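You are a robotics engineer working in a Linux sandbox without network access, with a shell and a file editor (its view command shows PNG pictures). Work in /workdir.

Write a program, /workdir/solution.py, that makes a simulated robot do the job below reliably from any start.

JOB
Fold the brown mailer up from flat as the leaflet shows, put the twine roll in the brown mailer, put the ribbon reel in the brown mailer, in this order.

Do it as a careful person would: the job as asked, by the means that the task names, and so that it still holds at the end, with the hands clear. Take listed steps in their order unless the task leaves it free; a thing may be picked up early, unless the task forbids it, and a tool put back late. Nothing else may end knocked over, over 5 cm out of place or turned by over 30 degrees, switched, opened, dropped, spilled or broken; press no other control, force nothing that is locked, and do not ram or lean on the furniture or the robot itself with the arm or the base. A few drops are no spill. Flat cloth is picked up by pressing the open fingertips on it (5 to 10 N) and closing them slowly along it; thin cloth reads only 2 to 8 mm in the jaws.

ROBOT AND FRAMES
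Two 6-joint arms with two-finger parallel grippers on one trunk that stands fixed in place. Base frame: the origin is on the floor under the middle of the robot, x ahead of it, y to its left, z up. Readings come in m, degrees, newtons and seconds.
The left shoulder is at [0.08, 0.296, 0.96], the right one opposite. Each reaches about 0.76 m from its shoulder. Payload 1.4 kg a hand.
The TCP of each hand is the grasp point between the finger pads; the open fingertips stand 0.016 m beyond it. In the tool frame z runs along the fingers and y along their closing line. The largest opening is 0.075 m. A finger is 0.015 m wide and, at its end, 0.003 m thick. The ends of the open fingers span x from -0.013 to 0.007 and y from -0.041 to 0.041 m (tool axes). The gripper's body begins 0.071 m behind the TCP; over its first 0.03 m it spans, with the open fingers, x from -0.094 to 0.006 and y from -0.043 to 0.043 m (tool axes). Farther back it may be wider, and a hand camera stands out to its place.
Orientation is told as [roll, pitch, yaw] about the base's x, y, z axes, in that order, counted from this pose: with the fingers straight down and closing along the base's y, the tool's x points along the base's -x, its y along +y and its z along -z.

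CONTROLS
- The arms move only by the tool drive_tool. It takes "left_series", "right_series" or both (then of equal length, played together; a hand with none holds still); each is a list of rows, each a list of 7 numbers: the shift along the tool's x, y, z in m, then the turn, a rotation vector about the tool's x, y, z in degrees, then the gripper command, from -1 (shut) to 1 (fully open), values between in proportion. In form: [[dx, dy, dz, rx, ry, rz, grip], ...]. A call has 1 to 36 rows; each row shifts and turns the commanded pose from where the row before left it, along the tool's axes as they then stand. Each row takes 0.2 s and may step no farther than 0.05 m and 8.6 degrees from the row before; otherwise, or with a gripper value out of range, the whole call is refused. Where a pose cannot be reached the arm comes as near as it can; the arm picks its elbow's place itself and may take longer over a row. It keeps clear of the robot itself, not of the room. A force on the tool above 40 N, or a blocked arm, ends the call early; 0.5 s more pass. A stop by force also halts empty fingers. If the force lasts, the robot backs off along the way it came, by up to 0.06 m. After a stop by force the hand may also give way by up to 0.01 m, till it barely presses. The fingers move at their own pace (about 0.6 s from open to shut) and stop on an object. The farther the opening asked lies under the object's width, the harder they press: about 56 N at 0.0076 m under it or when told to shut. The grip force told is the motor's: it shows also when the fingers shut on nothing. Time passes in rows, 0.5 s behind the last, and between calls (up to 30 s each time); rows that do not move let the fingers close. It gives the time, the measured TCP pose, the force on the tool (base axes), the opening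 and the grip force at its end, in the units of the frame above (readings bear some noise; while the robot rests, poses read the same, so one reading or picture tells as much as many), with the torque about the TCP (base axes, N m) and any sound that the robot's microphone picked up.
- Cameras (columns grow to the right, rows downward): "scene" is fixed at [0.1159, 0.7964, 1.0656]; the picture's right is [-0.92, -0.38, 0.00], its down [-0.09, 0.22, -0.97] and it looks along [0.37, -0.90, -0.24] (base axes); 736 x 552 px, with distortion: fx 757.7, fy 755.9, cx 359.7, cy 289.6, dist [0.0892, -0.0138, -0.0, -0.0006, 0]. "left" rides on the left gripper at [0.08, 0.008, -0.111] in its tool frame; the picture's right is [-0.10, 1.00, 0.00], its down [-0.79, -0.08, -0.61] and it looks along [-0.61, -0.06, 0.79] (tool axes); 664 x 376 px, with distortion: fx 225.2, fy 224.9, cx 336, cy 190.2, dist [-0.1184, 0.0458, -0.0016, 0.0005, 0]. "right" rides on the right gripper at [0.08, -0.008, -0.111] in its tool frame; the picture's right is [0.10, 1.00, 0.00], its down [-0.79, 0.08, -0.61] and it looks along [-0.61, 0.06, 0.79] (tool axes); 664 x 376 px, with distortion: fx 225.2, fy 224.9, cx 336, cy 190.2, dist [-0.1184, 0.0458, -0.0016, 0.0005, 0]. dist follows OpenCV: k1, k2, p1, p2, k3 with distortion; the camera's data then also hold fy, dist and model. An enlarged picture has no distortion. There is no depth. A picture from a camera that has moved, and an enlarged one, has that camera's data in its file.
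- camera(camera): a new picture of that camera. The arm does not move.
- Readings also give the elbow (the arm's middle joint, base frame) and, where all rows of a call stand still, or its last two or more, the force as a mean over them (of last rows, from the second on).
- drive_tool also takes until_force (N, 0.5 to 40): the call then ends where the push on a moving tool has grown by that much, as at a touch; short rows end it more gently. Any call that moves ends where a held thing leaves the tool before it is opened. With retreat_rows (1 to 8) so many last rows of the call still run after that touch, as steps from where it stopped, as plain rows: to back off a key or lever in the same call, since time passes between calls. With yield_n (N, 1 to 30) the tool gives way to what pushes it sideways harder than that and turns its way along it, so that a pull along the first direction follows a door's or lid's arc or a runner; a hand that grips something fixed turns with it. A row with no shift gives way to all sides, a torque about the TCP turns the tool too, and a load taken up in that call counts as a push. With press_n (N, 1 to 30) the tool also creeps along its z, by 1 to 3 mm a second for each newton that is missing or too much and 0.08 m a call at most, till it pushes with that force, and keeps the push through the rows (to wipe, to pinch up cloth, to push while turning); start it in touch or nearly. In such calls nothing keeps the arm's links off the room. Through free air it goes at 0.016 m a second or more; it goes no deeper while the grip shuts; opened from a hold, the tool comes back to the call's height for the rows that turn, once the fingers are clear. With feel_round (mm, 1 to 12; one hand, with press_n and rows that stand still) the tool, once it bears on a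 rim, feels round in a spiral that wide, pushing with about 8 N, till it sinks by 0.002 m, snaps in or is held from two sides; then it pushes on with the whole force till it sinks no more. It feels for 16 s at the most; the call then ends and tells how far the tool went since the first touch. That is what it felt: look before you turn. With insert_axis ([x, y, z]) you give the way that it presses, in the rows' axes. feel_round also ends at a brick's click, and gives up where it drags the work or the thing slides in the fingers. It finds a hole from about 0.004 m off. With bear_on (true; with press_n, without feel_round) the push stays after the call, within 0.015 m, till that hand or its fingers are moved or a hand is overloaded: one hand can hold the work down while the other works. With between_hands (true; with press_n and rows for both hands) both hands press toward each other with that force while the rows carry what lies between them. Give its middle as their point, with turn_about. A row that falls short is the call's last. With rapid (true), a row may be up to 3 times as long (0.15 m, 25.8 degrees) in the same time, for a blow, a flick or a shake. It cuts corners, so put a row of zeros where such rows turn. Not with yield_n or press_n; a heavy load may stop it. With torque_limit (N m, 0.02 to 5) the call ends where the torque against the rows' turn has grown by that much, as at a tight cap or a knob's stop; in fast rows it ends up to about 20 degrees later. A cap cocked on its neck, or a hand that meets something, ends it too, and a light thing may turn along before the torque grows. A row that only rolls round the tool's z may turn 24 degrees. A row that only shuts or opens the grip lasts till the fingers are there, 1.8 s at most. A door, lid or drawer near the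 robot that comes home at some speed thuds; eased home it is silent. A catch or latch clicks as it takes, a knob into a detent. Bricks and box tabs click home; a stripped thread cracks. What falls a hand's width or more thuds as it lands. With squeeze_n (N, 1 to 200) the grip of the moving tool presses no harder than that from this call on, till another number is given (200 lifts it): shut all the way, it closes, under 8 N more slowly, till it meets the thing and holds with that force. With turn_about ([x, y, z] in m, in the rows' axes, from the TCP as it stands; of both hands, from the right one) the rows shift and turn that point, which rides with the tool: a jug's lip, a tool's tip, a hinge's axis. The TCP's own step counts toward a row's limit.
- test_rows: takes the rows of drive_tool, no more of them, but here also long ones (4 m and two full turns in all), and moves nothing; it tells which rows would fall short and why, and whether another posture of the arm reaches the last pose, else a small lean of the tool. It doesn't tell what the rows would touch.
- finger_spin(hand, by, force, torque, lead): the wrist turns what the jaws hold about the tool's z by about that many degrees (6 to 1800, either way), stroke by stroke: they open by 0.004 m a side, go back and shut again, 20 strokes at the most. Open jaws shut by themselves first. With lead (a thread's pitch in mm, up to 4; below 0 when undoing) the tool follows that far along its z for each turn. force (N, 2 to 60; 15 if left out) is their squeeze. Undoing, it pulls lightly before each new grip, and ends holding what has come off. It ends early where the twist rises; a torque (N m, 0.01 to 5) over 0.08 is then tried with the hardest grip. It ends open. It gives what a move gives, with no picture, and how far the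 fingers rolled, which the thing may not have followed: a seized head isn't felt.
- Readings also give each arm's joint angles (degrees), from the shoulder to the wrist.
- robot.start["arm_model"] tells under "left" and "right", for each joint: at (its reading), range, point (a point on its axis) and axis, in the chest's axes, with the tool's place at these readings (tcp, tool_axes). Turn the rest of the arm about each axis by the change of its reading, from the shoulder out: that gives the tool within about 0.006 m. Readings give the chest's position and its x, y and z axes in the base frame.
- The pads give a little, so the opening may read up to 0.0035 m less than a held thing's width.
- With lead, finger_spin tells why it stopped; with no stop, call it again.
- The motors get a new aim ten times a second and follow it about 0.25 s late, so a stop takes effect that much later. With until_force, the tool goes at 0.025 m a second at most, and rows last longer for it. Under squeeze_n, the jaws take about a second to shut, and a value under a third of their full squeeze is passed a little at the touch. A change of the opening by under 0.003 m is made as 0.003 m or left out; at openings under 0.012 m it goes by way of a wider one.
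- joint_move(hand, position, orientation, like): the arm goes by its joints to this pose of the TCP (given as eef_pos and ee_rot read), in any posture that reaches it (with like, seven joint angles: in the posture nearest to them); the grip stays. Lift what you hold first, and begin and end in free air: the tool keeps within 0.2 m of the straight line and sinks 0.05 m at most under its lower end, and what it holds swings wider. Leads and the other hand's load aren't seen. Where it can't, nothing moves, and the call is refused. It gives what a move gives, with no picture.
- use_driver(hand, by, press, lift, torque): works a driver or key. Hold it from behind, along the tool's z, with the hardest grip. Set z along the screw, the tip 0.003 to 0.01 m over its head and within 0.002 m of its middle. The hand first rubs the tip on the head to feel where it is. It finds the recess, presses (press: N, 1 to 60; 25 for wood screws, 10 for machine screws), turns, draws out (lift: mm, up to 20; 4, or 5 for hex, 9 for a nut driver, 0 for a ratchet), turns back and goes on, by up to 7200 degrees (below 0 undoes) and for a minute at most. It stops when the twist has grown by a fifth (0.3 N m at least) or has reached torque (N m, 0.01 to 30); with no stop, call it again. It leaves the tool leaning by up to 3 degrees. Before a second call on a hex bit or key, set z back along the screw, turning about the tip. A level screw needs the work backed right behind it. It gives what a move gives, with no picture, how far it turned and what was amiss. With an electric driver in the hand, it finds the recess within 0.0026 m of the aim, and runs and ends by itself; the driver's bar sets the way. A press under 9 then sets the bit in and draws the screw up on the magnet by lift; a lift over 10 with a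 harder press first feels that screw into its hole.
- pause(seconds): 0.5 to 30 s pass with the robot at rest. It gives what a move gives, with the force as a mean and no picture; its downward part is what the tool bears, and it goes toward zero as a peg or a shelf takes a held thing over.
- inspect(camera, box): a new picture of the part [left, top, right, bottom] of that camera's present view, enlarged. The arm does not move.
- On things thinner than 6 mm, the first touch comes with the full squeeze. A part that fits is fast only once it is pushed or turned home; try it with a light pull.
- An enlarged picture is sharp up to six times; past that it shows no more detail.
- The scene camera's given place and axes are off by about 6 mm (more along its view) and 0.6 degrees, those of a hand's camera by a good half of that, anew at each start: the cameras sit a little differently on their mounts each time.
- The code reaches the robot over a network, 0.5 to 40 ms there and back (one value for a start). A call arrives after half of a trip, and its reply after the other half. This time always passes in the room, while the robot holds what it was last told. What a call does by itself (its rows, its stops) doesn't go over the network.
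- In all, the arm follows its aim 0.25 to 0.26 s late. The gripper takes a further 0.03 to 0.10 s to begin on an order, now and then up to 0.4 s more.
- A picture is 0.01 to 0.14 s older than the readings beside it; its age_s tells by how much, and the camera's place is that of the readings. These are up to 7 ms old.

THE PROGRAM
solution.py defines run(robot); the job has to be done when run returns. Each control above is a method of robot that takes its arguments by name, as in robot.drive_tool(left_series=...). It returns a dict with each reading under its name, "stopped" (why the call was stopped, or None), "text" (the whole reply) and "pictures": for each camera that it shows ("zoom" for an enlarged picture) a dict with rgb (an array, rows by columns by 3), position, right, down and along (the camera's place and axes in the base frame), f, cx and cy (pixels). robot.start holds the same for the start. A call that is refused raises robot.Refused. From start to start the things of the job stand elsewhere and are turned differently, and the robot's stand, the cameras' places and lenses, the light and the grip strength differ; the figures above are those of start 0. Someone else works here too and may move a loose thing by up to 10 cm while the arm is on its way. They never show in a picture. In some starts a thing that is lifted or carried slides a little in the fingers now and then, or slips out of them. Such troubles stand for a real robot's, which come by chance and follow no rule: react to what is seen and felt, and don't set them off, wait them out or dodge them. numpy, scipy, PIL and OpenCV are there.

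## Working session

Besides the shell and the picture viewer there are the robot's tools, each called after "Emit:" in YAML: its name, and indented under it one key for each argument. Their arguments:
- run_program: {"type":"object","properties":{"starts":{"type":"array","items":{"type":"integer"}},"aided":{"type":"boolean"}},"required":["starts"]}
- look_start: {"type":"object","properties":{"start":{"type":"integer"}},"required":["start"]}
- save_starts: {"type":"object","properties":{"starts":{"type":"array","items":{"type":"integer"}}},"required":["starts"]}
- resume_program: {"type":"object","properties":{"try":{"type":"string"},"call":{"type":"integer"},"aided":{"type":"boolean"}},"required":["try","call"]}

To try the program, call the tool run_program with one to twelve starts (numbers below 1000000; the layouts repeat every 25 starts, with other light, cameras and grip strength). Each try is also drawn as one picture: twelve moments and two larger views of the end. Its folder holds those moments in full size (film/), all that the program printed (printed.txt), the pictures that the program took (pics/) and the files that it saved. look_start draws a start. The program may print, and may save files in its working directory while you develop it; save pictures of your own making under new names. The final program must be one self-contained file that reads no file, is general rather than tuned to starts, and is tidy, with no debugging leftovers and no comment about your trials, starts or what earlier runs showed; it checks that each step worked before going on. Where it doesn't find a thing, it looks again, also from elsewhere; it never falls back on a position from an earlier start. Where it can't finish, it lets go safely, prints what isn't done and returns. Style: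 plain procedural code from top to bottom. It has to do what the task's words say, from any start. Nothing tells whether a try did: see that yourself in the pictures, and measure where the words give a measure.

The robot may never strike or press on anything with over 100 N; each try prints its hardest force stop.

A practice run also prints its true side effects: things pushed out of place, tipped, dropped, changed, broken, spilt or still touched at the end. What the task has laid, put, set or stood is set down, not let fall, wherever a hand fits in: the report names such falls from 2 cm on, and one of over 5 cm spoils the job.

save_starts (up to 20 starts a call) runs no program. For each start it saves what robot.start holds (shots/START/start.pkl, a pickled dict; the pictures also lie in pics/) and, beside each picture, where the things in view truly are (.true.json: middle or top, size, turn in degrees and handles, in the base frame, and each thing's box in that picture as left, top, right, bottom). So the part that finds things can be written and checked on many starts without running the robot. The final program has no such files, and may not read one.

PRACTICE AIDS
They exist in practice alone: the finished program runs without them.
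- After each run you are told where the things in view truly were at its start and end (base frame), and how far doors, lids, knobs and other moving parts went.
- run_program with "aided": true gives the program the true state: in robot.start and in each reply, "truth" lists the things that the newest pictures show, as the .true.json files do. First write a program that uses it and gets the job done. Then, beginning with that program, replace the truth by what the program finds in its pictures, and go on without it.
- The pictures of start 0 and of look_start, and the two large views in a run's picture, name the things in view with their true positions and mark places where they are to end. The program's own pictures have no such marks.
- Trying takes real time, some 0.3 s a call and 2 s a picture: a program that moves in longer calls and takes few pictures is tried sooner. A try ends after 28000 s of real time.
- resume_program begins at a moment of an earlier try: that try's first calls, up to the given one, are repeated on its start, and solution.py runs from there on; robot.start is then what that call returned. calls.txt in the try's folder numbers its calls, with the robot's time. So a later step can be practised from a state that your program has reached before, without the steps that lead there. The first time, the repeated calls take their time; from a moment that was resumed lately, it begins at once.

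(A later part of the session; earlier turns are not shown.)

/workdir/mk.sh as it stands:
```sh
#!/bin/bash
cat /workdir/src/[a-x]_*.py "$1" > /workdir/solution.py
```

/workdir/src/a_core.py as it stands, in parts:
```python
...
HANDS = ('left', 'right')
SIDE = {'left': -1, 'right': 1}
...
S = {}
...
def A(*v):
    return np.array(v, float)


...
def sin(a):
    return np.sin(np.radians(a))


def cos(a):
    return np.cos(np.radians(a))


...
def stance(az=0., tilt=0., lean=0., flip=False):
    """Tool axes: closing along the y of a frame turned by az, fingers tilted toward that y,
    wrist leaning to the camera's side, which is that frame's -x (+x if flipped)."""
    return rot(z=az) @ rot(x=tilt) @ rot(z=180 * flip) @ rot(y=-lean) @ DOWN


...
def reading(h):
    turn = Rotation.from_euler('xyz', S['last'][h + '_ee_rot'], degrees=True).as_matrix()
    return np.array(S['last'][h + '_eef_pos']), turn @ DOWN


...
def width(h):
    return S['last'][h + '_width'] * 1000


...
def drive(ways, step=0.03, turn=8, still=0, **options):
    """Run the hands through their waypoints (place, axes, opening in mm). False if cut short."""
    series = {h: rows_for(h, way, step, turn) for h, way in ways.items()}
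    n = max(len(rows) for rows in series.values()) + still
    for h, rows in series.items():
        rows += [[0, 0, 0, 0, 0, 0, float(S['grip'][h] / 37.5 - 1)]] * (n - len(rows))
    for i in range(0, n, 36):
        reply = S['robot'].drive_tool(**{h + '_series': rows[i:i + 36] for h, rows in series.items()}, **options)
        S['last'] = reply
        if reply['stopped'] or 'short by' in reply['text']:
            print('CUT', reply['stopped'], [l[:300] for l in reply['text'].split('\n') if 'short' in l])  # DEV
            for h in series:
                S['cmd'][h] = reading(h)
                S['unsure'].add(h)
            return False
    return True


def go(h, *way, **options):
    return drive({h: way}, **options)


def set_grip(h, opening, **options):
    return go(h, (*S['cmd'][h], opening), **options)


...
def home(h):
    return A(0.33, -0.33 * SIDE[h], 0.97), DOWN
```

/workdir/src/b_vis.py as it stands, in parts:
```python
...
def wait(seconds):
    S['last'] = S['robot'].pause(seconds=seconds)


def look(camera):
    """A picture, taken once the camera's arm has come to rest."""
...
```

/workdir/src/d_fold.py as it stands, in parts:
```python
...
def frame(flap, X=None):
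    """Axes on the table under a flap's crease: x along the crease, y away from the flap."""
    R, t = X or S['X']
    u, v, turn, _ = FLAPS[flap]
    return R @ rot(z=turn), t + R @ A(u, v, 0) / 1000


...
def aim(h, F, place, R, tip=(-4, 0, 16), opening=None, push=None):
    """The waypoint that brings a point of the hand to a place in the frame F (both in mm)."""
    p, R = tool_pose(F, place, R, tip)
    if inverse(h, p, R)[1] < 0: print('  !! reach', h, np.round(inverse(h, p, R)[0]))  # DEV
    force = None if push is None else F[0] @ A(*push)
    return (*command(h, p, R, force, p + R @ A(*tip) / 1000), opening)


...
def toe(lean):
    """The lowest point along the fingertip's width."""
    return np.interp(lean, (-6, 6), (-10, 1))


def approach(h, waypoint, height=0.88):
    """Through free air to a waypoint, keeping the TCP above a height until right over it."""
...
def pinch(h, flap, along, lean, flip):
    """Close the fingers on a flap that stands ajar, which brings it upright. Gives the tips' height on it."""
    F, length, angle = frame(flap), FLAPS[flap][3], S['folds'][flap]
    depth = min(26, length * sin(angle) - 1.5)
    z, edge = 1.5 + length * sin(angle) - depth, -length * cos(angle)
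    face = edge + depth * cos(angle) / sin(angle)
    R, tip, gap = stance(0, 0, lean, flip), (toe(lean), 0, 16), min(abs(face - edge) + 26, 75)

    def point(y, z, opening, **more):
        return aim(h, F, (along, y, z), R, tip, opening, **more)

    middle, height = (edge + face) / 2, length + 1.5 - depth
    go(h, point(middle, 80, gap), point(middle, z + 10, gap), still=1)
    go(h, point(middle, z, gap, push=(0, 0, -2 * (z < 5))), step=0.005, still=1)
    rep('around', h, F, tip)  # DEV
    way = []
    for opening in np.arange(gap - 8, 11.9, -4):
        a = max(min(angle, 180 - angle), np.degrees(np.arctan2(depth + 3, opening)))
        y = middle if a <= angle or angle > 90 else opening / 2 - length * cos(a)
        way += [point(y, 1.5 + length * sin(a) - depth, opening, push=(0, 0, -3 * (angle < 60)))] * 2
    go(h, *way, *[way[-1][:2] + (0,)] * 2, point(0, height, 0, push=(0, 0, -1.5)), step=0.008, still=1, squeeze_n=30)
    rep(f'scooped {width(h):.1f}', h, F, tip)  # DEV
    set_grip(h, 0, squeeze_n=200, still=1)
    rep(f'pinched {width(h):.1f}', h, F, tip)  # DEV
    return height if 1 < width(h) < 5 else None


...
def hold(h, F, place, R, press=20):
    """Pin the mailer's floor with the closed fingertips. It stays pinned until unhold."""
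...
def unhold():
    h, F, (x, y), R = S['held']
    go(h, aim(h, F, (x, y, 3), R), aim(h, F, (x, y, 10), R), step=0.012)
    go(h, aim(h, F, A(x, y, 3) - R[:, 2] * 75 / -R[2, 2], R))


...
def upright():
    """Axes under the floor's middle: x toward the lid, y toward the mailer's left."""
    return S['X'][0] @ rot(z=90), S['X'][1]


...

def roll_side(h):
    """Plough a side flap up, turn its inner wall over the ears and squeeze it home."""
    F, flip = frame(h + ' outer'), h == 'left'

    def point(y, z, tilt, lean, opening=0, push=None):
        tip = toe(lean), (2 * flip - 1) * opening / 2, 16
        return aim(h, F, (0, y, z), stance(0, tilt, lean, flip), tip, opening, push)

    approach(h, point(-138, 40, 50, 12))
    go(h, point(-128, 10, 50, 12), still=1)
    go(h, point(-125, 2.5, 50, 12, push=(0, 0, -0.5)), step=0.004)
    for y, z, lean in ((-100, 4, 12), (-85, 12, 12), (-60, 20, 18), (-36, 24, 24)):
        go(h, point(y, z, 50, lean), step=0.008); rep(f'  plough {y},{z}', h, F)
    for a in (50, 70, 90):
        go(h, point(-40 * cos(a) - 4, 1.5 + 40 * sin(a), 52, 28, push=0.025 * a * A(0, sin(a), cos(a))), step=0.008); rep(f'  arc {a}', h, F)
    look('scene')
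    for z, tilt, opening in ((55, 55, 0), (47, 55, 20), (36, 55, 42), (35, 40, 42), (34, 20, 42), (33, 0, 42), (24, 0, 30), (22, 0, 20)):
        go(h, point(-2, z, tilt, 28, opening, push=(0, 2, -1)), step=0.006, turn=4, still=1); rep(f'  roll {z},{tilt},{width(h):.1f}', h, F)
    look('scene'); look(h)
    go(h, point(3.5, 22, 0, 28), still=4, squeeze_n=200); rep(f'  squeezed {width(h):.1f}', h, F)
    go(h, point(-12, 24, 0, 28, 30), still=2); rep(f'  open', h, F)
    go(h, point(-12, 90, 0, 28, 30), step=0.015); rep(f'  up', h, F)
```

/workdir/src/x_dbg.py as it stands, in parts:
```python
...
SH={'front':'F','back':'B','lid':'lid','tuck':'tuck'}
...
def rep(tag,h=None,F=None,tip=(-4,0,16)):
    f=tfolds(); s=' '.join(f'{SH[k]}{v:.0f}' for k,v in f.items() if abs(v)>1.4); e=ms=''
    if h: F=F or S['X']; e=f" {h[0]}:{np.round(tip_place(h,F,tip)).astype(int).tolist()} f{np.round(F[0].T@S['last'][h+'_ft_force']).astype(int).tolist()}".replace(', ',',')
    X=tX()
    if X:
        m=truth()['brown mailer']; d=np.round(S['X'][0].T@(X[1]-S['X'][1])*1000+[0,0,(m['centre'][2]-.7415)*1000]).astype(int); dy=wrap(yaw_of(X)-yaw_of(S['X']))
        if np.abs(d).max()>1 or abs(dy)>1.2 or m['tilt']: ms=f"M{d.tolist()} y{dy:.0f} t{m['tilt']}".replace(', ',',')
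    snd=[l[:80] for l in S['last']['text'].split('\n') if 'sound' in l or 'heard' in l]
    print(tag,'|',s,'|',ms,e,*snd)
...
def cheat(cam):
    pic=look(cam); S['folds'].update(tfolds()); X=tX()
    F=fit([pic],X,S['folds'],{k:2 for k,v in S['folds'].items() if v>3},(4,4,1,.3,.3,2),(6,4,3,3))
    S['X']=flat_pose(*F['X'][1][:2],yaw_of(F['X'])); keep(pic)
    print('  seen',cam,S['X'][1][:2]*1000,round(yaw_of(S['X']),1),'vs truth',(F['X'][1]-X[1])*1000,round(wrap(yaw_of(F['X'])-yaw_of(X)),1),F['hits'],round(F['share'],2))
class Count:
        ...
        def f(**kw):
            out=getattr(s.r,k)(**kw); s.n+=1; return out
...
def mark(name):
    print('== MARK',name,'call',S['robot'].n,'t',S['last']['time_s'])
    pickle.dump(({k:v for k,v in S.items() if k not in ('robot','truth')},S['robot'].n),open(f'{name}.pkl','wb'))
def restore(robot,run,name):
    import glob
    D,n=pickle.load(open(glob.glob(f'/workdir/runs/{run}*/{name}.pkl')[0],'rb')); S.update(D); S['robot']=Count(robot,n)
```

Emit:
resume_program:
  try: "038_start9"
  call: 290
  aided: true

```text
start 9: the program ran to its end; ended at 598 s after 78 calls; force stops 0; side effects: box is still touched; box right inner is still touched; picture: runs/039_start9/film.png
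truly, at the start (base frame, m): brown mailer middle [0.409, 0.026, 0.741], turned -8.0 degrees; twine roll middle [0.496, 0.342, 0.759], turned -33.0 degrees; brown mailer inside top [0.409, 0.03, 0.743], turned -8.0 degrees; ribbon reel middle [0.649, -0.199, 0.75], turned -120.0 degrees; brown mailer left back ear middle [0.313, 0.117, 0.741], turned to 0.0 degrees (shut 90.0, open 0.0); brown mailer left lid wing middle [0.335, 0.193, 0.741], turned to 0.0 degrees (shut 90.0, open 0.0); brown mailer left outer wall middle [0.295, 0.042, 0.741], turned to -0.0 degrees (shut 90.0, open 0.0); brown mailer left wall top middle [0.265, 0.047, 0.741], turned to -0.0 degrees (shut 90.0, open 0.0); brown mailer left inner wall middle [0.237, 0.051, 0.741], turned to -0.0 degrees (shut 90.0, open 0.0); brown mailer back wall middle [0.42, 0.104, 0.741], turned to -0.0 degrees (shut 90.0, open 0.0); brown mailer lid middle [0.43, 0.179, 0.741], turned to -0.0 degrees (shut 90.0, open 0.0); brown mailer left front ear middle [0.292, -0.034, 0.741], turned to -0.0 degrees (shut 90.0, open 0.0); brown mailer tuck flap middle [0.441, 0.251, 0.741], turned to -0.0 degrees (shut 90.0, open 0.0); brown mailer front wall middle [0.398, -0.051, 0.741], turned to 0.0 degrees (shut 90.0, open 0.0); brown mailer right lid wing middle [0.526, 0.167, 0.741], turned to 0.0 degrees (shut 90.0, open 0.0); brown mailer right back ear middle [0.526, 0.087, 0.741], turned to 0.0 degrees (shut 90.0, open 0.0)
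truly, at the end (base frame, m): brown mailer middle [0.432, 0.007, 0.741], turned -86.0 degrees; twine roll middle [0.345, 0.403, 0.759], turned -33.0 degrees; brown mailer inside top [0.436, 0.007, 0.743], turned -86.0 degrees; ribbon reel middle [0.649, -0.199, 0.75], turned -120.0 degrees; brown mailer right inner wall middle [0.437, -0.07, 0.816], turned to 30.7 degrees (shut 90.0, open 0.0); brown mailer right wall top middle [0.438, -0.091, 0.797], turned to 32.3 degrees (shut 90.0, open 0.0); brown mailer left outer wall middle [0.425, 0.121, 0.742], turned to 0.3 degrees (shut 90.0, open 0.0); brown mailer left front ear middle [0.363, 0.11, 0.764], turned to -1.0 degrees (shut 90.0, open 0.0); brown mailer right front ear middle [0.395, -0.076, 0.773], turned to 103.1 degrees (shut 90.0, open 0.0); brown mailer right outer wall middle [0.438, -0.087, 0.768], turned to 78.3 degrees (shut 90.0, open 0.0); brown mailer front wall middle [0.37, 0.003, 0.765], turned to 65.6 degrees (shut 90.0, open 0.0); brown mailer left wall top middle [0.423, 0.151, 0.742], turned to -0.1 degrees (shut 90.0, open 0.0); brown mailer right back ear middle [0.481, -0.076, 0.774], turned to 88.0 degrees (shut 90.0, open 0.0); brown mailer left back ear middle [0.489, 0.118, 0.763], turned to -0.5 degrees (shut 90.0, open 0.0); brown mailer back wall middle [0.496, 0.011, 0.765], turned to 61.6 degrees (shut 90.0, open 0.0); brown mailer left inner wall middle [0.421, 0.18, 0.742], turned to -0.0 degrees (shut 90.0, open 0.0)
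truly, parts that move: brown mailer left back ear turns from 90 (shut) to 0 (open) degrees: 0 at the start, -0.6 to 0 on the way, -0.5 at the end; brown mailer left lid wing turns from 90 (shut) to 0 (open) degrees: 0 at the start, 0 to 0.6 on the way, 0.5 at the end; brown mailer left outer wall turns from 90 (shut) to 0 (open) degrees: -0 at the start, -0 to 0.6 on the way, 0.3 at the end; brown mailer left wall top turns from 90 (shut) to 0 (open) degrees: -0 at the start, -0.1 to -0 on the way, -0.1 at the end; brown mailer left inner wall turns from 90 (shut) to 0 (open) degrees: -0 at the start, -0 to -0 on the way, -0 at the end; brown mailer back wall turns from 90 (shut) to 0 (open) degrees: -0 at the start, -0 to 92.7 on the way, 61.6 at the end; brown mailer lid turns from 90 (shut) to 0 (open) degrees: -0 at the start, -3.8 to 0.9 on the way, -3.7 at the end; brown mailer left front ear turns from 90 (shut) to 0 (open) degrees: -0 at the start, -1.2 to -0 on the way, -1 at the end
 rbe86 | M[-4,3,-1] y-1 t0  r:[-33,17,-2] f[-2,4,20]
top 55.9 52.2 | F74 B77 rfe103 rbe86 rt7 ri29 | M[-4,3,-1] y-1 t0  r:[-27,12,0] f[-3,-2,20]
cracked | F74 B77 rfe103 rbe86 ri8 | M[-4,3,-1] y-1 t0 
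  seen right [419.98  -7.14] -89.2 vs truth [-1.67 -5.26 -1.28] 0.6 219 0.97
press | F74 B77 rfe103 rbe86 ri8 | M[-5,2,-1] y-1 t0  r:[-32,17,-2] f[-1,4,20]
top 49.0 47.5 | F74 B77 rfe103 rbe86 ri42 | M[-5,2,-1] y-1 t0  r:[-26,8,1] f[-3,-7,21]
cracked | F74 B77 rfe103 rbe86 ri16 | M[-5,2,-1] y-1 t0 
  seen right [420.12  -7.24] -89.3 vs truth [-1.54 -5.37 -1.39] 0.5 220 0.98
== MARK ajar call 337 t 563.8
  plough -100,4 | F74 B77 rbe86 ri17 | M[-5,2,-1] y-1 t0  r:[4,-104,1] f[2,1,3]
  plough -85,12 | F74 B77 rfe103 rbe86 ro3 rt4 ri23 | M[-5,2,-1] y-1 t0  r:[4,-91,7] f[0,-1,0]
  plough -60,20 | F74 B77 rfe103 rbe86 ro11 rt10 ri34 | M[-5,2,-1] y-1 t0  r:[5,-66,16] f[1,-2,-2]
  plough -36,24 | F74 B77 rfe103 rbe86 ro14 rt12 ri36 | M[-5,2,-1] y-1 t0  r:[8,-58,15] f[1,-9,-1]
  arc 50 | F74 B77 rfe103 rbe86 ro44 rt3 ri18 | M[-5,2,-1] y-1 t0  r:[12,-38,33] f[2,-5,3]
  arc 70 | F74 B77 rfe103 rbe86 ro61 ri17 | M[-5,2,-1] y-1 t0  r:[9,-24,39] f[2,-2,-3]
  arc 90 | F74 B77 rfe103 rbe88 ro84 ri17 | M[-5,2,-1] y-1 t0  r:[8,-7,42] f[-1,-1,-1]
  roll 55,55,0.3 | F74 B77 rfe103 rbe88 ro84 ri17 | M[-5,2,-1] y-1 t0  r:[2,-5,47] f[1,-1,-3]
  roll 47,55,20.2 | F74 B77 rfe104 rbe107 ro94 ri17 | M[-5,2,-1] y-1 t0  r:[1,-4,47] f[0,-3,0]
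  roll 36,55,42.0 | F72 B74 rfe130 rbe135 ro99 rt7 ri18 | M[-5,3,-1] y0 t0  r:[3,-1,46] f[-1,-5,1]
  roll 35,40,42.0 | F69 B68 rfe150 rbe149 ro106 rt13 ri21 | M[-5,3,-1] y0 t0  r:[4,4,48] f[-3,-8,3]
  roll 34,20,42.1 | F65 B63 rfe141 rbe138 ro106 rt45 ri26 | M[-5,3,-1] y0 t0  r:[6,24,54] f[-4,-2,5]
  roll 33,0,42.1 | F64 B63 rfe140 rbe134 ro105 rt56 ri36 | M[-5,3,-1] y0 t0  r:[10,34,48] f[-3,-3,6]
  roll 24,0,39.8 | F64 B63 rfe141 rbe134 ro105 rt50 ri44 | M[-5,3,-1] y0 t0  r:[12,32,48] f[-3,0,12]
  roll 22,0,38.2 | F64 B63 rfe141 rbe134 ro105 rt48 ri46 | M[-5,3,-1] y0 t0  r:[11,31,47] f[-4,-1,12]
  squeezed 0.0 | F64 B63 rfe140 rbe135 ro105 rt48 ri46 | M[-5,3,-1] y0 t0  r:[18,25,57] f[-5,-1,12]
  open | F64 B62 rfe127 rbe123 ro103 rt55 ri27 | M[-7,4,-1] y1 t0  r:[19,34,60] f[-5,0,13]
  up | F66 B62 rfe103 rbe88 ro78 rt32 ri31 | M[-7,4,-1] y1 t0  r:[2,3,87] f[3,2,-4]
  seen right [424.    -3.01] -88.0 vs truth [ 0.28 -3.08 -0.24] -0.2 183 0.95
  seen scene [424.69  -0.24] -87.8 vs truth [ 0.97 -0.3  -0.  ] -0.0 289 1.02
== MARK side call 368 t 598.1
```

```bash
cd /workdir
python3 - <<'E'
s=open('src/d_fold.py').read()
i=s.index('def roll_side')
s=s[:i]+'''def curl(h):
    """Pinch a side flap's inner wall and bend it past upright, so that it keeps a good part of the fold."""
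    flap, along, lean, flip = h + ' inner', -12 * SIDE[h], 22, h == 'left'
    height = pinch(h, flap, along, lean, flip)
    if height is None:
        return False
    F = frame(flap)

    def point(a, down, opening=None):
        place = along, 6.9 * (1 - cos(a / 2)) - height * cos(a), 1.5 + 6.9 * sin(a / 2) + height * sin(a)
        return aim(h, F, place, stance(0, 90 - a, lean, flip), (toe(lean), 0, 16), opening, (0, 0, -down))

    go(h, point(100, 2), point(110, 2.5), point(120, 2.5), turn=5)
    rep('  curled', h, F)  # DEV
    wait(20)
    go(h, point(105, 1.5), point(90, 1), turn=5)
    R, tip = stance(0, 0, lean, flip), (toe(lean), 0, 16)
    go(h, aim(h, F, (along, -22, height), R, tip, 55), step=0.012, still=1)
    go(h, aim(h, F, (along, -22, 85), R, tip))
    rep('curl done')  # DEV
    return True


def roll_side(h):
    """Push a curled side flap up by its inner wall, turn that over the ears and squeeze it home."""
    F, flip = frame(h + ' outer'), h == 'left'

    def point(outer, inner, tilt, lean, opening, push, r=32):
        spot = A(0, 0, 1.5) - 3 * A(0, sin(inner), cos(inner))
        for length, a in ((53.1, outer), (6.9, (outer + inner) / 2), (r, inner)):
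            spot += length * A(0, -cos(a), sin(a))
        tip = toe(lean), (1 - 2 * flip) * (opening / 2 + 1.5), 16
        return aim(h, F, spot, stance(0, tilt, lean, flip), tip, opening, (0, *push))

    rest = S['folds'][h + ' top'] + S['folds'][h + ' inner']
    approach(h, aim(h, F, (0, -125, 45), stance(0, 50, 15, flip), opening=0))
    go(h, aim(h, F, (0, -105, 22), stance(0, 50, 15, flip)))
    for args in ((0, rest, 50, 15, 0, (0, 0)), (20, rest + 28, 50, 18, 0, (0.7, 0.3)), (42, rest + 55, 50, 22, 0, (1, 0)),
                 (60, 128, 52, 25, 0, (1, -0.3)), (62, 130, 55, 25, 48, (1, -0.3)),
                 (78, 152, 52, 26, 48, (1.2, -0.8)), (85, 178, 35, 26, 48, (1.2, -2)), (87, 200, 18, 26, 43, (1.2, -3)),
                 (88, 220, 5, 26, 35, (1.2, -3.5)), (89, 240, 0, 26, 26, (1.2, -3.5)), (90, 255, 0, 26, 18, (1.2, -3))):
        go(h, point(*args), step=0.006, turn=4, still=1)
        rep(f'  {args[:2]} w{width(h):.0f}', h, F, (1, (1 - 2 * flip) * width(h) / 2, 16))
    look('scene'); look(h)
    R = stance(0, 0, 26, flip)
    go(h, aim(h, F, (0, 3.5, 22), R, (1, 0, 16), 0, (0, 1, -1)), still=4, squeeze_n=200); rep(f'  squeezed {width(h):.1f}', h, F)
    go(h, aim(h, F, (0, 3.5, 24), R, (1, 0, 16), 30), still=2); rep(f'  open', h, F)
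    go(h, aim(h, F, (0, 3.5, 90), R, (1, 0, 16), 30), step=0.015); rep(f'  up', h, F)
'''
open('src/d_fold.py','w').write(s)
s=open('src/x_dbg.py').read()
s=s.replace("s=' '.join(f'{SH[k]}{v:.0f}' for k,v in f.items() if abs(v)>1.4); e=ms=''","P=S.setdefault('shown',{}); s=' '.join(f'{SH[k]}{v:.0f}' for k,v in f.items() if abs(v-P.get(k,0))>1.4); P.update({k:v for k,v in f.items() if abs(v-P.get(k,0))>1.4}); e=ms=''")
s=s.replace("""    snd=[""","""    if ms==S.get('ms'): ms=''
    else: S['ms']=ms
    snd=[""")
open('src/x_dbg.py','w').write(s)
E
cat > tmp/e7.py <<'E'

def run(robot):
    restore(robot,'039','ajar'); h='right'
    curl(h); cheat(h); mark('curled')
    roll_side(h); cheat(h); cheat('scene'); mark('side')
E
./mk.sh tmp/e7.py
```

```text
(no output)
```

Emit:
resume_program:
  try: "039_start9"
  call: 337
  aided: true

```text
start 9: the program ran to its end; ended at 631 s after 37 calls; force stops 0; side effects: box is still touched; picture: runs/040_start9/film.png
truly, at the start (base frame, m): brown mailer middle [0.409, 0.026, 0.741], turned -8.0 degrees; twine roll middle [0.496, 0.342, 0.759], turned -33.0 degrees; brown mailer inside top [0.409, 0.03, 0.743], turned -8.0 degrees; ribbon reel middle [0.649, -0.199, 0.75], turned -120.0 degrees; brown mailer left back ear middle [0.313, 0.117, 0.741], turned to 0.0 degrees (shut 90.0, open 0.0); brown mailer left lid wing middle [0.335, 0.193, 0.741], turned to 0.0 degrees (shut 90.0, open 0.0); brown mailer left outer wall middle [0.295, 0.042, 0.741], turned to -0.0 degrees (shut 90.0, open 0.0); brown mailer left wall top middle [0.265, 0.047, 0.741], turned to -0.0 degrees (shut 90.0, open 0.0); brown mailer left inner wall middle [0.237, 0.051, 0.741], turned to -0.0 degrees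 (shut 90.0, open 0.0); brown mailer back wall middle [0.42, 0.104, 0.741], turned to -0.0 degrees (shut 90.0, open 0.0); brown mailer lid middle [0.43, 0.179, 0.741], turned to -0.0 degrees (shut 90.0, open 0.0); brown mailer left front ear middle [0.292, -0.034, 0.741], turned to -0.0 degrees (shut 90.0, open 0.0); brown mailer tuck flap middle [0.441, 0.251, 0.741], turned to -0.0 degrees (shut 90.0, open 0.0); brown mailer front wall middle [0.398, -0.051, 0.741], turned to 0.0 degrees (shut 90.0, open 0.0); brown mailer right lid wing middle [0.526, 0.167, 0.741], turned to 0.0 degrees (shut 90.0, open 0.0); brown mailer right back ear middle [0.526, 0.087, 0.741], turned to 0.0 degrees (shut 90.0, open 0.0)
truly, at the end (base frame, m): brown mailer middle [0.446, 0.028, 0.741], turned -92.0 degrees; twine roll middle [0.345, 0.403, 0.759], turned -33.0 degrees; brown mailer inside top [0.45, 0.028, 0.743], turned -92.0 degrees; ribbon reel middle [0.649, -0.199, 0.75], turned -120.0 degrees; brown mailer front wall middle [0.387, 0.03, 0.767], turned to 73.5 degrees (shut 90.0, open 0.0); brown mailer left front ear middle [0.391, 0.137, 0.765], turned to -0.8 degrees (shut 90.0, open 0.0); brown mailer right front ear middle [0.406, -0.051, 0.772], turned to 102.7 degrees (shut 90.0, open 0.0); brown mailer right back ear middle [0.482, -0.06, 0.772], turned to 85.2 degrees (shut 90.0, open 0.0); brown mailer left outer wall middle [0.45, 0.143, 0.742], turned to 0.4 degrees (shut 90.0, open 0.0); brown mailer right inner wall middle [0.441, -0.132, 0.765], turned to 60.8 degrees (shut 90.0, open 0.0); brown mailer right lid wing middle [0.529, -0.071, 0.839], turned to 0.3 degrees (shut 90.0, open 0.0); brown mailer back wall middle [0.506, 0.026, 0.767], turned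 to 71.5 degrees (shut 90.0, open 0.0); brown mailer right outer wall middle [0.443, -0.087, 0.742], turned to 0.6 degrees (shut 90.0, open 0.0); brown mailer right wall top middle [0.442, -0.117, 0.742], turned to 1.2 degrees (shut 90.0, open 0.0); brown mailer left wall top middle [0.451, 0.173, 0.742], turned to -0.1 degrees (shut 90.0, open 0.0); brown mailer left back ear middle [0.509, 0.133, 0.765], turned to -0.5 degrees (shut 90.0, open 0.0)
truly, parts that move: brown mailer left back ear turns from 90 (shut) to 0 (open) degrees: 0 at the start, -0.6 to 0 on the way, -0.5 at the end; brown mailer left lid wing turns from 90 (shut) to 0 (open) degrees: 0 at the start, 0 to 0.6 on the way, 0.5 at the end; brown mailer left outer wall turns from 90 (shut) to 0 (open) degrees: -0 at the start, -0 to 0.4 on the way, 0.4 at the end; brown mailer left wall top turns from 90 (shut) to 0 (open) degrees: -0 at the start, -0.1 to -0 on the way, -0.1 at the end; brown mailer left inner wall turns from 90 (shut) to 0 (open) degrees: -0 at the start, -0 to -0 on the way, -0 at the end; brown mailer back wall turns from 90 (shut) to 0 (open) degrees: -0 at the start, -0 to 92.7 on the way, 71.5 at the end; brown mailer lid turns from 90 (shut) to 0 (open) degrees: -0 at the start, -3.8 to 0.5 on the way, -2.5 at the end; brown mailer left front ear turns from 90 (shut) to 0 (open) degrees: -0 at the start, -1.1 to -0 on the way, -0.8 at the end
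around | F74 B77 rfe103 rbe86 ri16 | M[-5,2,-1] y-1 t0  r:[-17,-28,3] f[-2,-1,3]
CUT stopped in row 10 (right hand): the held thing left the tool; the commanded pose is now the measured one []
scooped 45.8 | ri18 |   r:[-15,-26,6] f[1,0,0]
pinched 2.2 | B72 rt2 ri83 | M[-2,25,0] y0 t1  r:[12,-6,34] f[-1,2,12]
  curled | ro6 rt10 ri104 | M[-2,14,0] y-3 t1  r:[-2,20,43] f[-5,-8,1]
curl done | ro1 rt1 ri61 | M[-5,17,-1] y-3 t0 
  seen right [434.71  -7.22] -91.6 vs truth [-1.94 -4.88 -1.46] 0.1 257 0.99
== MARK curled call 348 t 598.8
  (0, 62.4) w0 |  | M[-5,2,-1] y-0 t0  r:[-2,-78,28] f[1,0,-2]
  (20, 90.4) w0 |  | M[-28,3,-1] y-2 t0  r:[-1,-55,56] f[1,0,0]
  (42, 117.4) w0 |  |   r:[-3,-27,71] f[1,-1,-1]
  (60, 128) w0 |  |   r:[-3,-8,78] f[1,-1,0]
  (62, 130) w48 |  |   r:[-2,-4,81] f[-1,0,1]
  (78, 152) w48 |  |   r:[-5,19,73] f[1,0,0]
  (85, 178) w48 |  |   r:[-9,29,52] f[1,0,-2]
  (87, 200) w43 |  |   r:[-11,30,42] f[-1,0,0]
  (88, 220) w35 |  |   r:[-12,29,30] f[-6,-5,2]
  (89, 240) w26 |  |   r:[-10,24,23] f[0,0,1]
  (90, 255) w18 |  |   r:[-9,20,20] f[0,0,1]
  squeezed 0.0 |  |   r:[1,9,21] f[1,1,1]
  open |  |   r:[1,4,22] f[0,1,-1]
  up |  |   r:[2,4,88] f[-2,-1,-5]
  seen right [439.31  16.63] -93.5 vs truth [ 0.94 -3.98 -0.47] 0.3 213 0.97
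  seen scene [438.83  20.4 ] -93.3 vs truth [ 0.47 -0.21  0.15] 0.5 271 0.98
== MARK side call 374 t 630.7
```

```bash
cd /workdir
python3 - <<'E'
s=open('src/a_core.py').read()
s=s.replace("""            for h in series:
                S['cmd'][h] = reading(h)""","""            for h in HANDS if reply['stopped'] else series:
                S['cmd'][h] = reading(h)""")
s=s.replace("print('CUT', reply['stopped'], [l[:300]","print('CUT', str(reply['stopped'])[:70], [l[:200]")
open('src/a_core.py','w').write(s)
s=open('src/d_fold.py').read()
i=s.index("    way = []\n    for opening in np.arange(gap - 8"); j=s.index("    set_grip(h, 0, squeeze_n=200")
s=s[:i]+'''    for opening in np.arange(gap - 10, 11.9, -5):
        a = max(min(angle, 180 - angle), np.degrees(np.arctan2(depth + 3, opening)))
        y = middle if a <= angle or angle > 90 else opening / 2 - length * cos(a)
        step = point(y, 1.5 + length * sin(a) - depth, opening, push=(0, 0, -2 * (angle < 60)))
        go(h, step, step=0.008, squeeze_n=30)
        if S.get('loud'): rep(f'   {width(h):.1f}', h, F, tip)  # DEV
    go(h, *[step[:2] + (0,)] * 2, point(0, height, 0, push=(0, 0, -1.5)), step=0.008, still=1)
    rep(f'scooped {width(h):.1f}', h, F, tip)  # DEV
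'''+s[j:]
s=s.replace("    go(h, point(100, 2), point(110, 2.5), point(120, 2.5), turn=5)\n    rep('  curled', h, F)  # DEV\n    wait(20)","    for a in (90,105,118):\n        go(h, point(a, 1.5), turn=5); rep('  curled', h, F)  # DEV\n    wait(20); rep('  waited', h, F)")
open('src/d_fold.py','w').write(s)
E
cat > tmp/e7.py <<'E'

def run(robot):
    restore(robot,'039','ajar'); h='right'; S['loud']=1
    unhold()
    curl(h); cheat(h); hold('left', upright(), (-5, 50), stance(-90, 8, 32)); mark('curled')
    roll_side(h); cheat(h); cheat('scene'); mark('side')
E
./mk.sh tmp/e7.py
```

```text
(no output)
```

Emit:
resume_program:
  try: "039_start9"
  call: 337
  aided: true

```text
start 9: the program ran to its end; ended at 624 s after 48 calls; force stops 0; side effects: box is still touched; picture: runs/041_start9/film.png
truly, at the start (base frame, m): brown mailer middle [0.409, 0.026, 0.741], turned -8.0 degrees; twine roll middle [0.496, 0.342, 0.759], turned -33.0 degrees; brown mailer inside top [0.409, 0.03, 0.743], turned -8.0 degrees; ribbon reel middle [0.649, -0.199, 0.75], turned -120.0 degrees; brown mailer left back ear middle [0.313, 0.117, 0.741], turned to 0.0 degrees (shut 90.0, open 0.0); brown mailer left lid wing middle [0.335, 0.193, 0.741], turned to 0.0 degrees (shut 90.0, open 0.0); brown mailer left outer wall middle [0.295, 0.042, 0.741], turned to -0.0 degrees (shut 90.0, open 0.0); brown mailer left wall top middle [0.265, 0.047, 0.741], turned to -0.0 degrees (shut 90.0, open 0.0); brown mailer left inner wall middle [0.237, 0.051, 0.741], turned to -0.0 degrees (shut 90.0, open 0.0); brown mailer back wall middle [0.42, 0.104, 0.741], turned to -0.0 degrees (shut 90.0, open 0.0); brown mailer lid middle [0.43, 0.179, 0.741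], turned to -0.0 degrees (shut 90.0, open 0.0); brown mailer left front ear middle [0.292, -0.034, 0.741], turned to -0.0 degrees (shut 90.0, open 0.0); brown mailer tuck flap middle [0.441, 0.251, 0.741], turned to -0.0 degrees (shut 90.0, open 0.0); brown mailer front wall middle [0.398, -0.051, 0.741], turned to 0.0 degrees (shut 90.0, open 0.0); brown mailer right lid wing middle [0.526, 0.167, 0.741], turned to 0.0 degrees (shut 90.0, open 0.0); brown mailer right back ear middle [0.526, 0.087, 0.741], turned to 0.0 degrees (shut 90.0, open 0.0)
truly, at the end (base frame, m): brown mailer middle [0.415, 0.021, 0.741], turned -84.0 degrees; twine roll middle [0.345, 0.403, 0.759], turned -33.0 degrees; brown mailer inside top [0.419, 0.022, 0.743], turned -84.0 degrees; ribbon reel middle [0.649, -0.199, 0.75], turned -120.0 degrees; brown mailer left outer wall middle [0.402, 0.135, 0.742], turned to 0.2 degrees (shut 90.0, open 0.0); brown mailer left front ear middle [0.344, 0.121, 0.765], turned to -1.0 degrees (shut 90.0, open 0.0); brown mailer right front ear middle [0.388, -0.067, 0.772], turned to 90.9 degrees (shut 90.0, open 0.0); brown mailer front wall middle [0.357, 0.014, 0.767], turned to 73.9 degrees (shut 90.0, open 0.0); brown mailer right back ear middle [0.461, -0.061, 0.772], turned to 85.4 degrees (shut 90.0, open 0.0); brown mailer left back ear middle [0.461, 0.134, 0.766], turned to -0.5 degrees (shut 90.0, open 0.0); brown mailer left wall top middle [0.399, 0.165, 0.742], turned to -0.1 degrees (shut 90.0, open 0.0); brown mailer right lid wing middle [0.507, -0.065, 0.841], turned to 0.3 degrees (shut 90.0, open 0.0); brown mailer back wall middle [0.473, 0.028, 0.767], turned to 74.6 degrees (shut 90.0, open 0.0); brown mailer right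 outer wall middle [0.428, -0.093, 0.742], turned to 0.2 degrees (shut 90.0, open 0.0); brown mailer right wall top middle [0.431, -0.123, 0.742], turned to -1.5 degrees (shut 90.0, open 0.0); brown mailer left inner wall middle [0.395, 0.194, 0.742], turned to -0.0 degrees (shut 90.0, open 0.0)
truly, parts that move: brown mailer left back ear turns from 90 (shut) to 0 (open) degrees: 0 at the start, -0.5 to 0 on the way, -0.5 at the end; brown mailer left lid wing turns from 90 (shut) to 0 (open) degrees: 0 at the start, 0 to 0.5 on the way, 0.5 at the end; brown mailer left outer wall turns from 90 (shut) to 0 (open) degrees: -0 at the start, -0 to 0.2 on the way, 0.2 at the end; brown mailer left wall top turns from 90 (shut) to 0 (open) degrees: -0 at the start, -0.1 to -0 on the way, -0.1 at the end; brown mailer left inner wall turns from 90 (shut) to 0 (open) degrees: -0 at the start, -0 to -0 on the way, -0 at the end; brown mailer back wall turns from 90 (shut) to 0 (open) degrees: -0 at the start, -0 to 76.9 on the way, 74.6 at the end; brown mailer lid turns from 90 (shut) to 0 (open) degrees: -0 at the start, -3.1 to -0 on the way, -3 at the end; brown mailer left front ear turns from 90 (shut) to 0 (open) degrees: -0 at the start, -1 to -0 on the way, -1 at the end
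around | F74 rfe103 rbe86 ri16 | M[-5,2,0] y-1 t0  r:[-17,-28,3] f[0,-1,5]
   60.1 |  | M[-4,2,0] y-1 t0  r:[-15,-27,3] f[-1,0,2]
   55.0 |  | M[-3,2,0] y-1 t0  r:[-15,-27,3] f[0,0,2]
   50.1 |  | M[-4,2,-1] y0 t0  r:[-15,-25,4] f[-2,-2,1]
   45.2 | ri18 | M[-7,0,0] y1 t0  r:[-12,-25,5] f[1,0,3]
   40.5 | ri20 | M[-9,-2,0] y2 t0  r:[-11,-26,7] f[2,1,2]
   34.6 | ri22 | M[-11,-5,0] y3 t0  r:[-10,-27,10] f[1,0,2]
   29.5 | ri17 | M[-11,-9,-1] y4 t0  r:[-13,-30,11] f[2,1,-2]
   24.9 | lid-3 | M[-11,-13,-1] y5 t0  r:[-13,-30,11] f[2,1,0]
   20.0 | ri20 | M[-12,-13,-1] y5 t0  r:[-15,-30,15] f[2,0,0]
   15.0 | ri18 | M[-14,-14,-1] y4 t0  r:[-18,-31,19] f[1,-2,-1]
scooped 0.0 | ri16 | M[-22,-13,0] y4 t0  r:[-19,-3,31] f[0,-1,-2]
pinched 0.0 |  |   r:[-19,-3,31] f[1,-1,-1]
  seen right [404.05  11.82] -85.0 vs truth [-3.11 -2.76 -1.92] -0.2 199 1.02
hold | B75 | M[-2,3,-1] y0 t0  l:[-10,56,4] f[-2,2,24]
== MARK curled call 361 t 592.7
  (0, 15.2) w0 | rt-2 ri10 |   r:[-1,-94,8] f[-1,0,2]
  (20, 43.2) w0 | ri12 |   r:[-2,-82,39] f[2,-1,-1]
  (42, 70.2) w0 |  |   r:[-2,-58,68] f[2,0,0]
  (60, 128) w0 |  |   r:[-3,-10,76] f[2,-1,0]
  (62, 130) w48 |  | M[-2,3,-1] y-1 t0  r:[-1,-6,79] f[0,1,1]
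  (78, 152) w48 |  |   r:[-4,17,71] f[1,0,-1]
  (85, 178) w48 |  |   r:[-10,28,50] f[0,1,-2]
  (87, 200) w43 |  |   r:[-12,29,38] f[0,0,0]
  (88, 220) w35 |  |   r:[-12,28,29] f[-1,-1,0]
  (89, 240) w26 |  |   r:[-11,23,20] f[-2,-2,1]
  (90, 255) w18 |  |   r:[-10,17,17] f[-1,0,1]
  squeezed 2.0 |  |   r:[-3,4,20] f[1,1,2]
  open | rfe91 |   r:[-1,0,19] f[-3,0,0]
  up |  |   r:[3,3,86] f[2,1,-2]
  seen right [407.84  11.65] -85.4 vs truth [ 0.68 -2.93 -0.24] 0.4 222 1.01
  seen scene [407.7  14.6] -85.1 vs truth [ 0.54  0.01 -0.06] 0.6 290 1.01
== MARK side call 385 t 623.9
```

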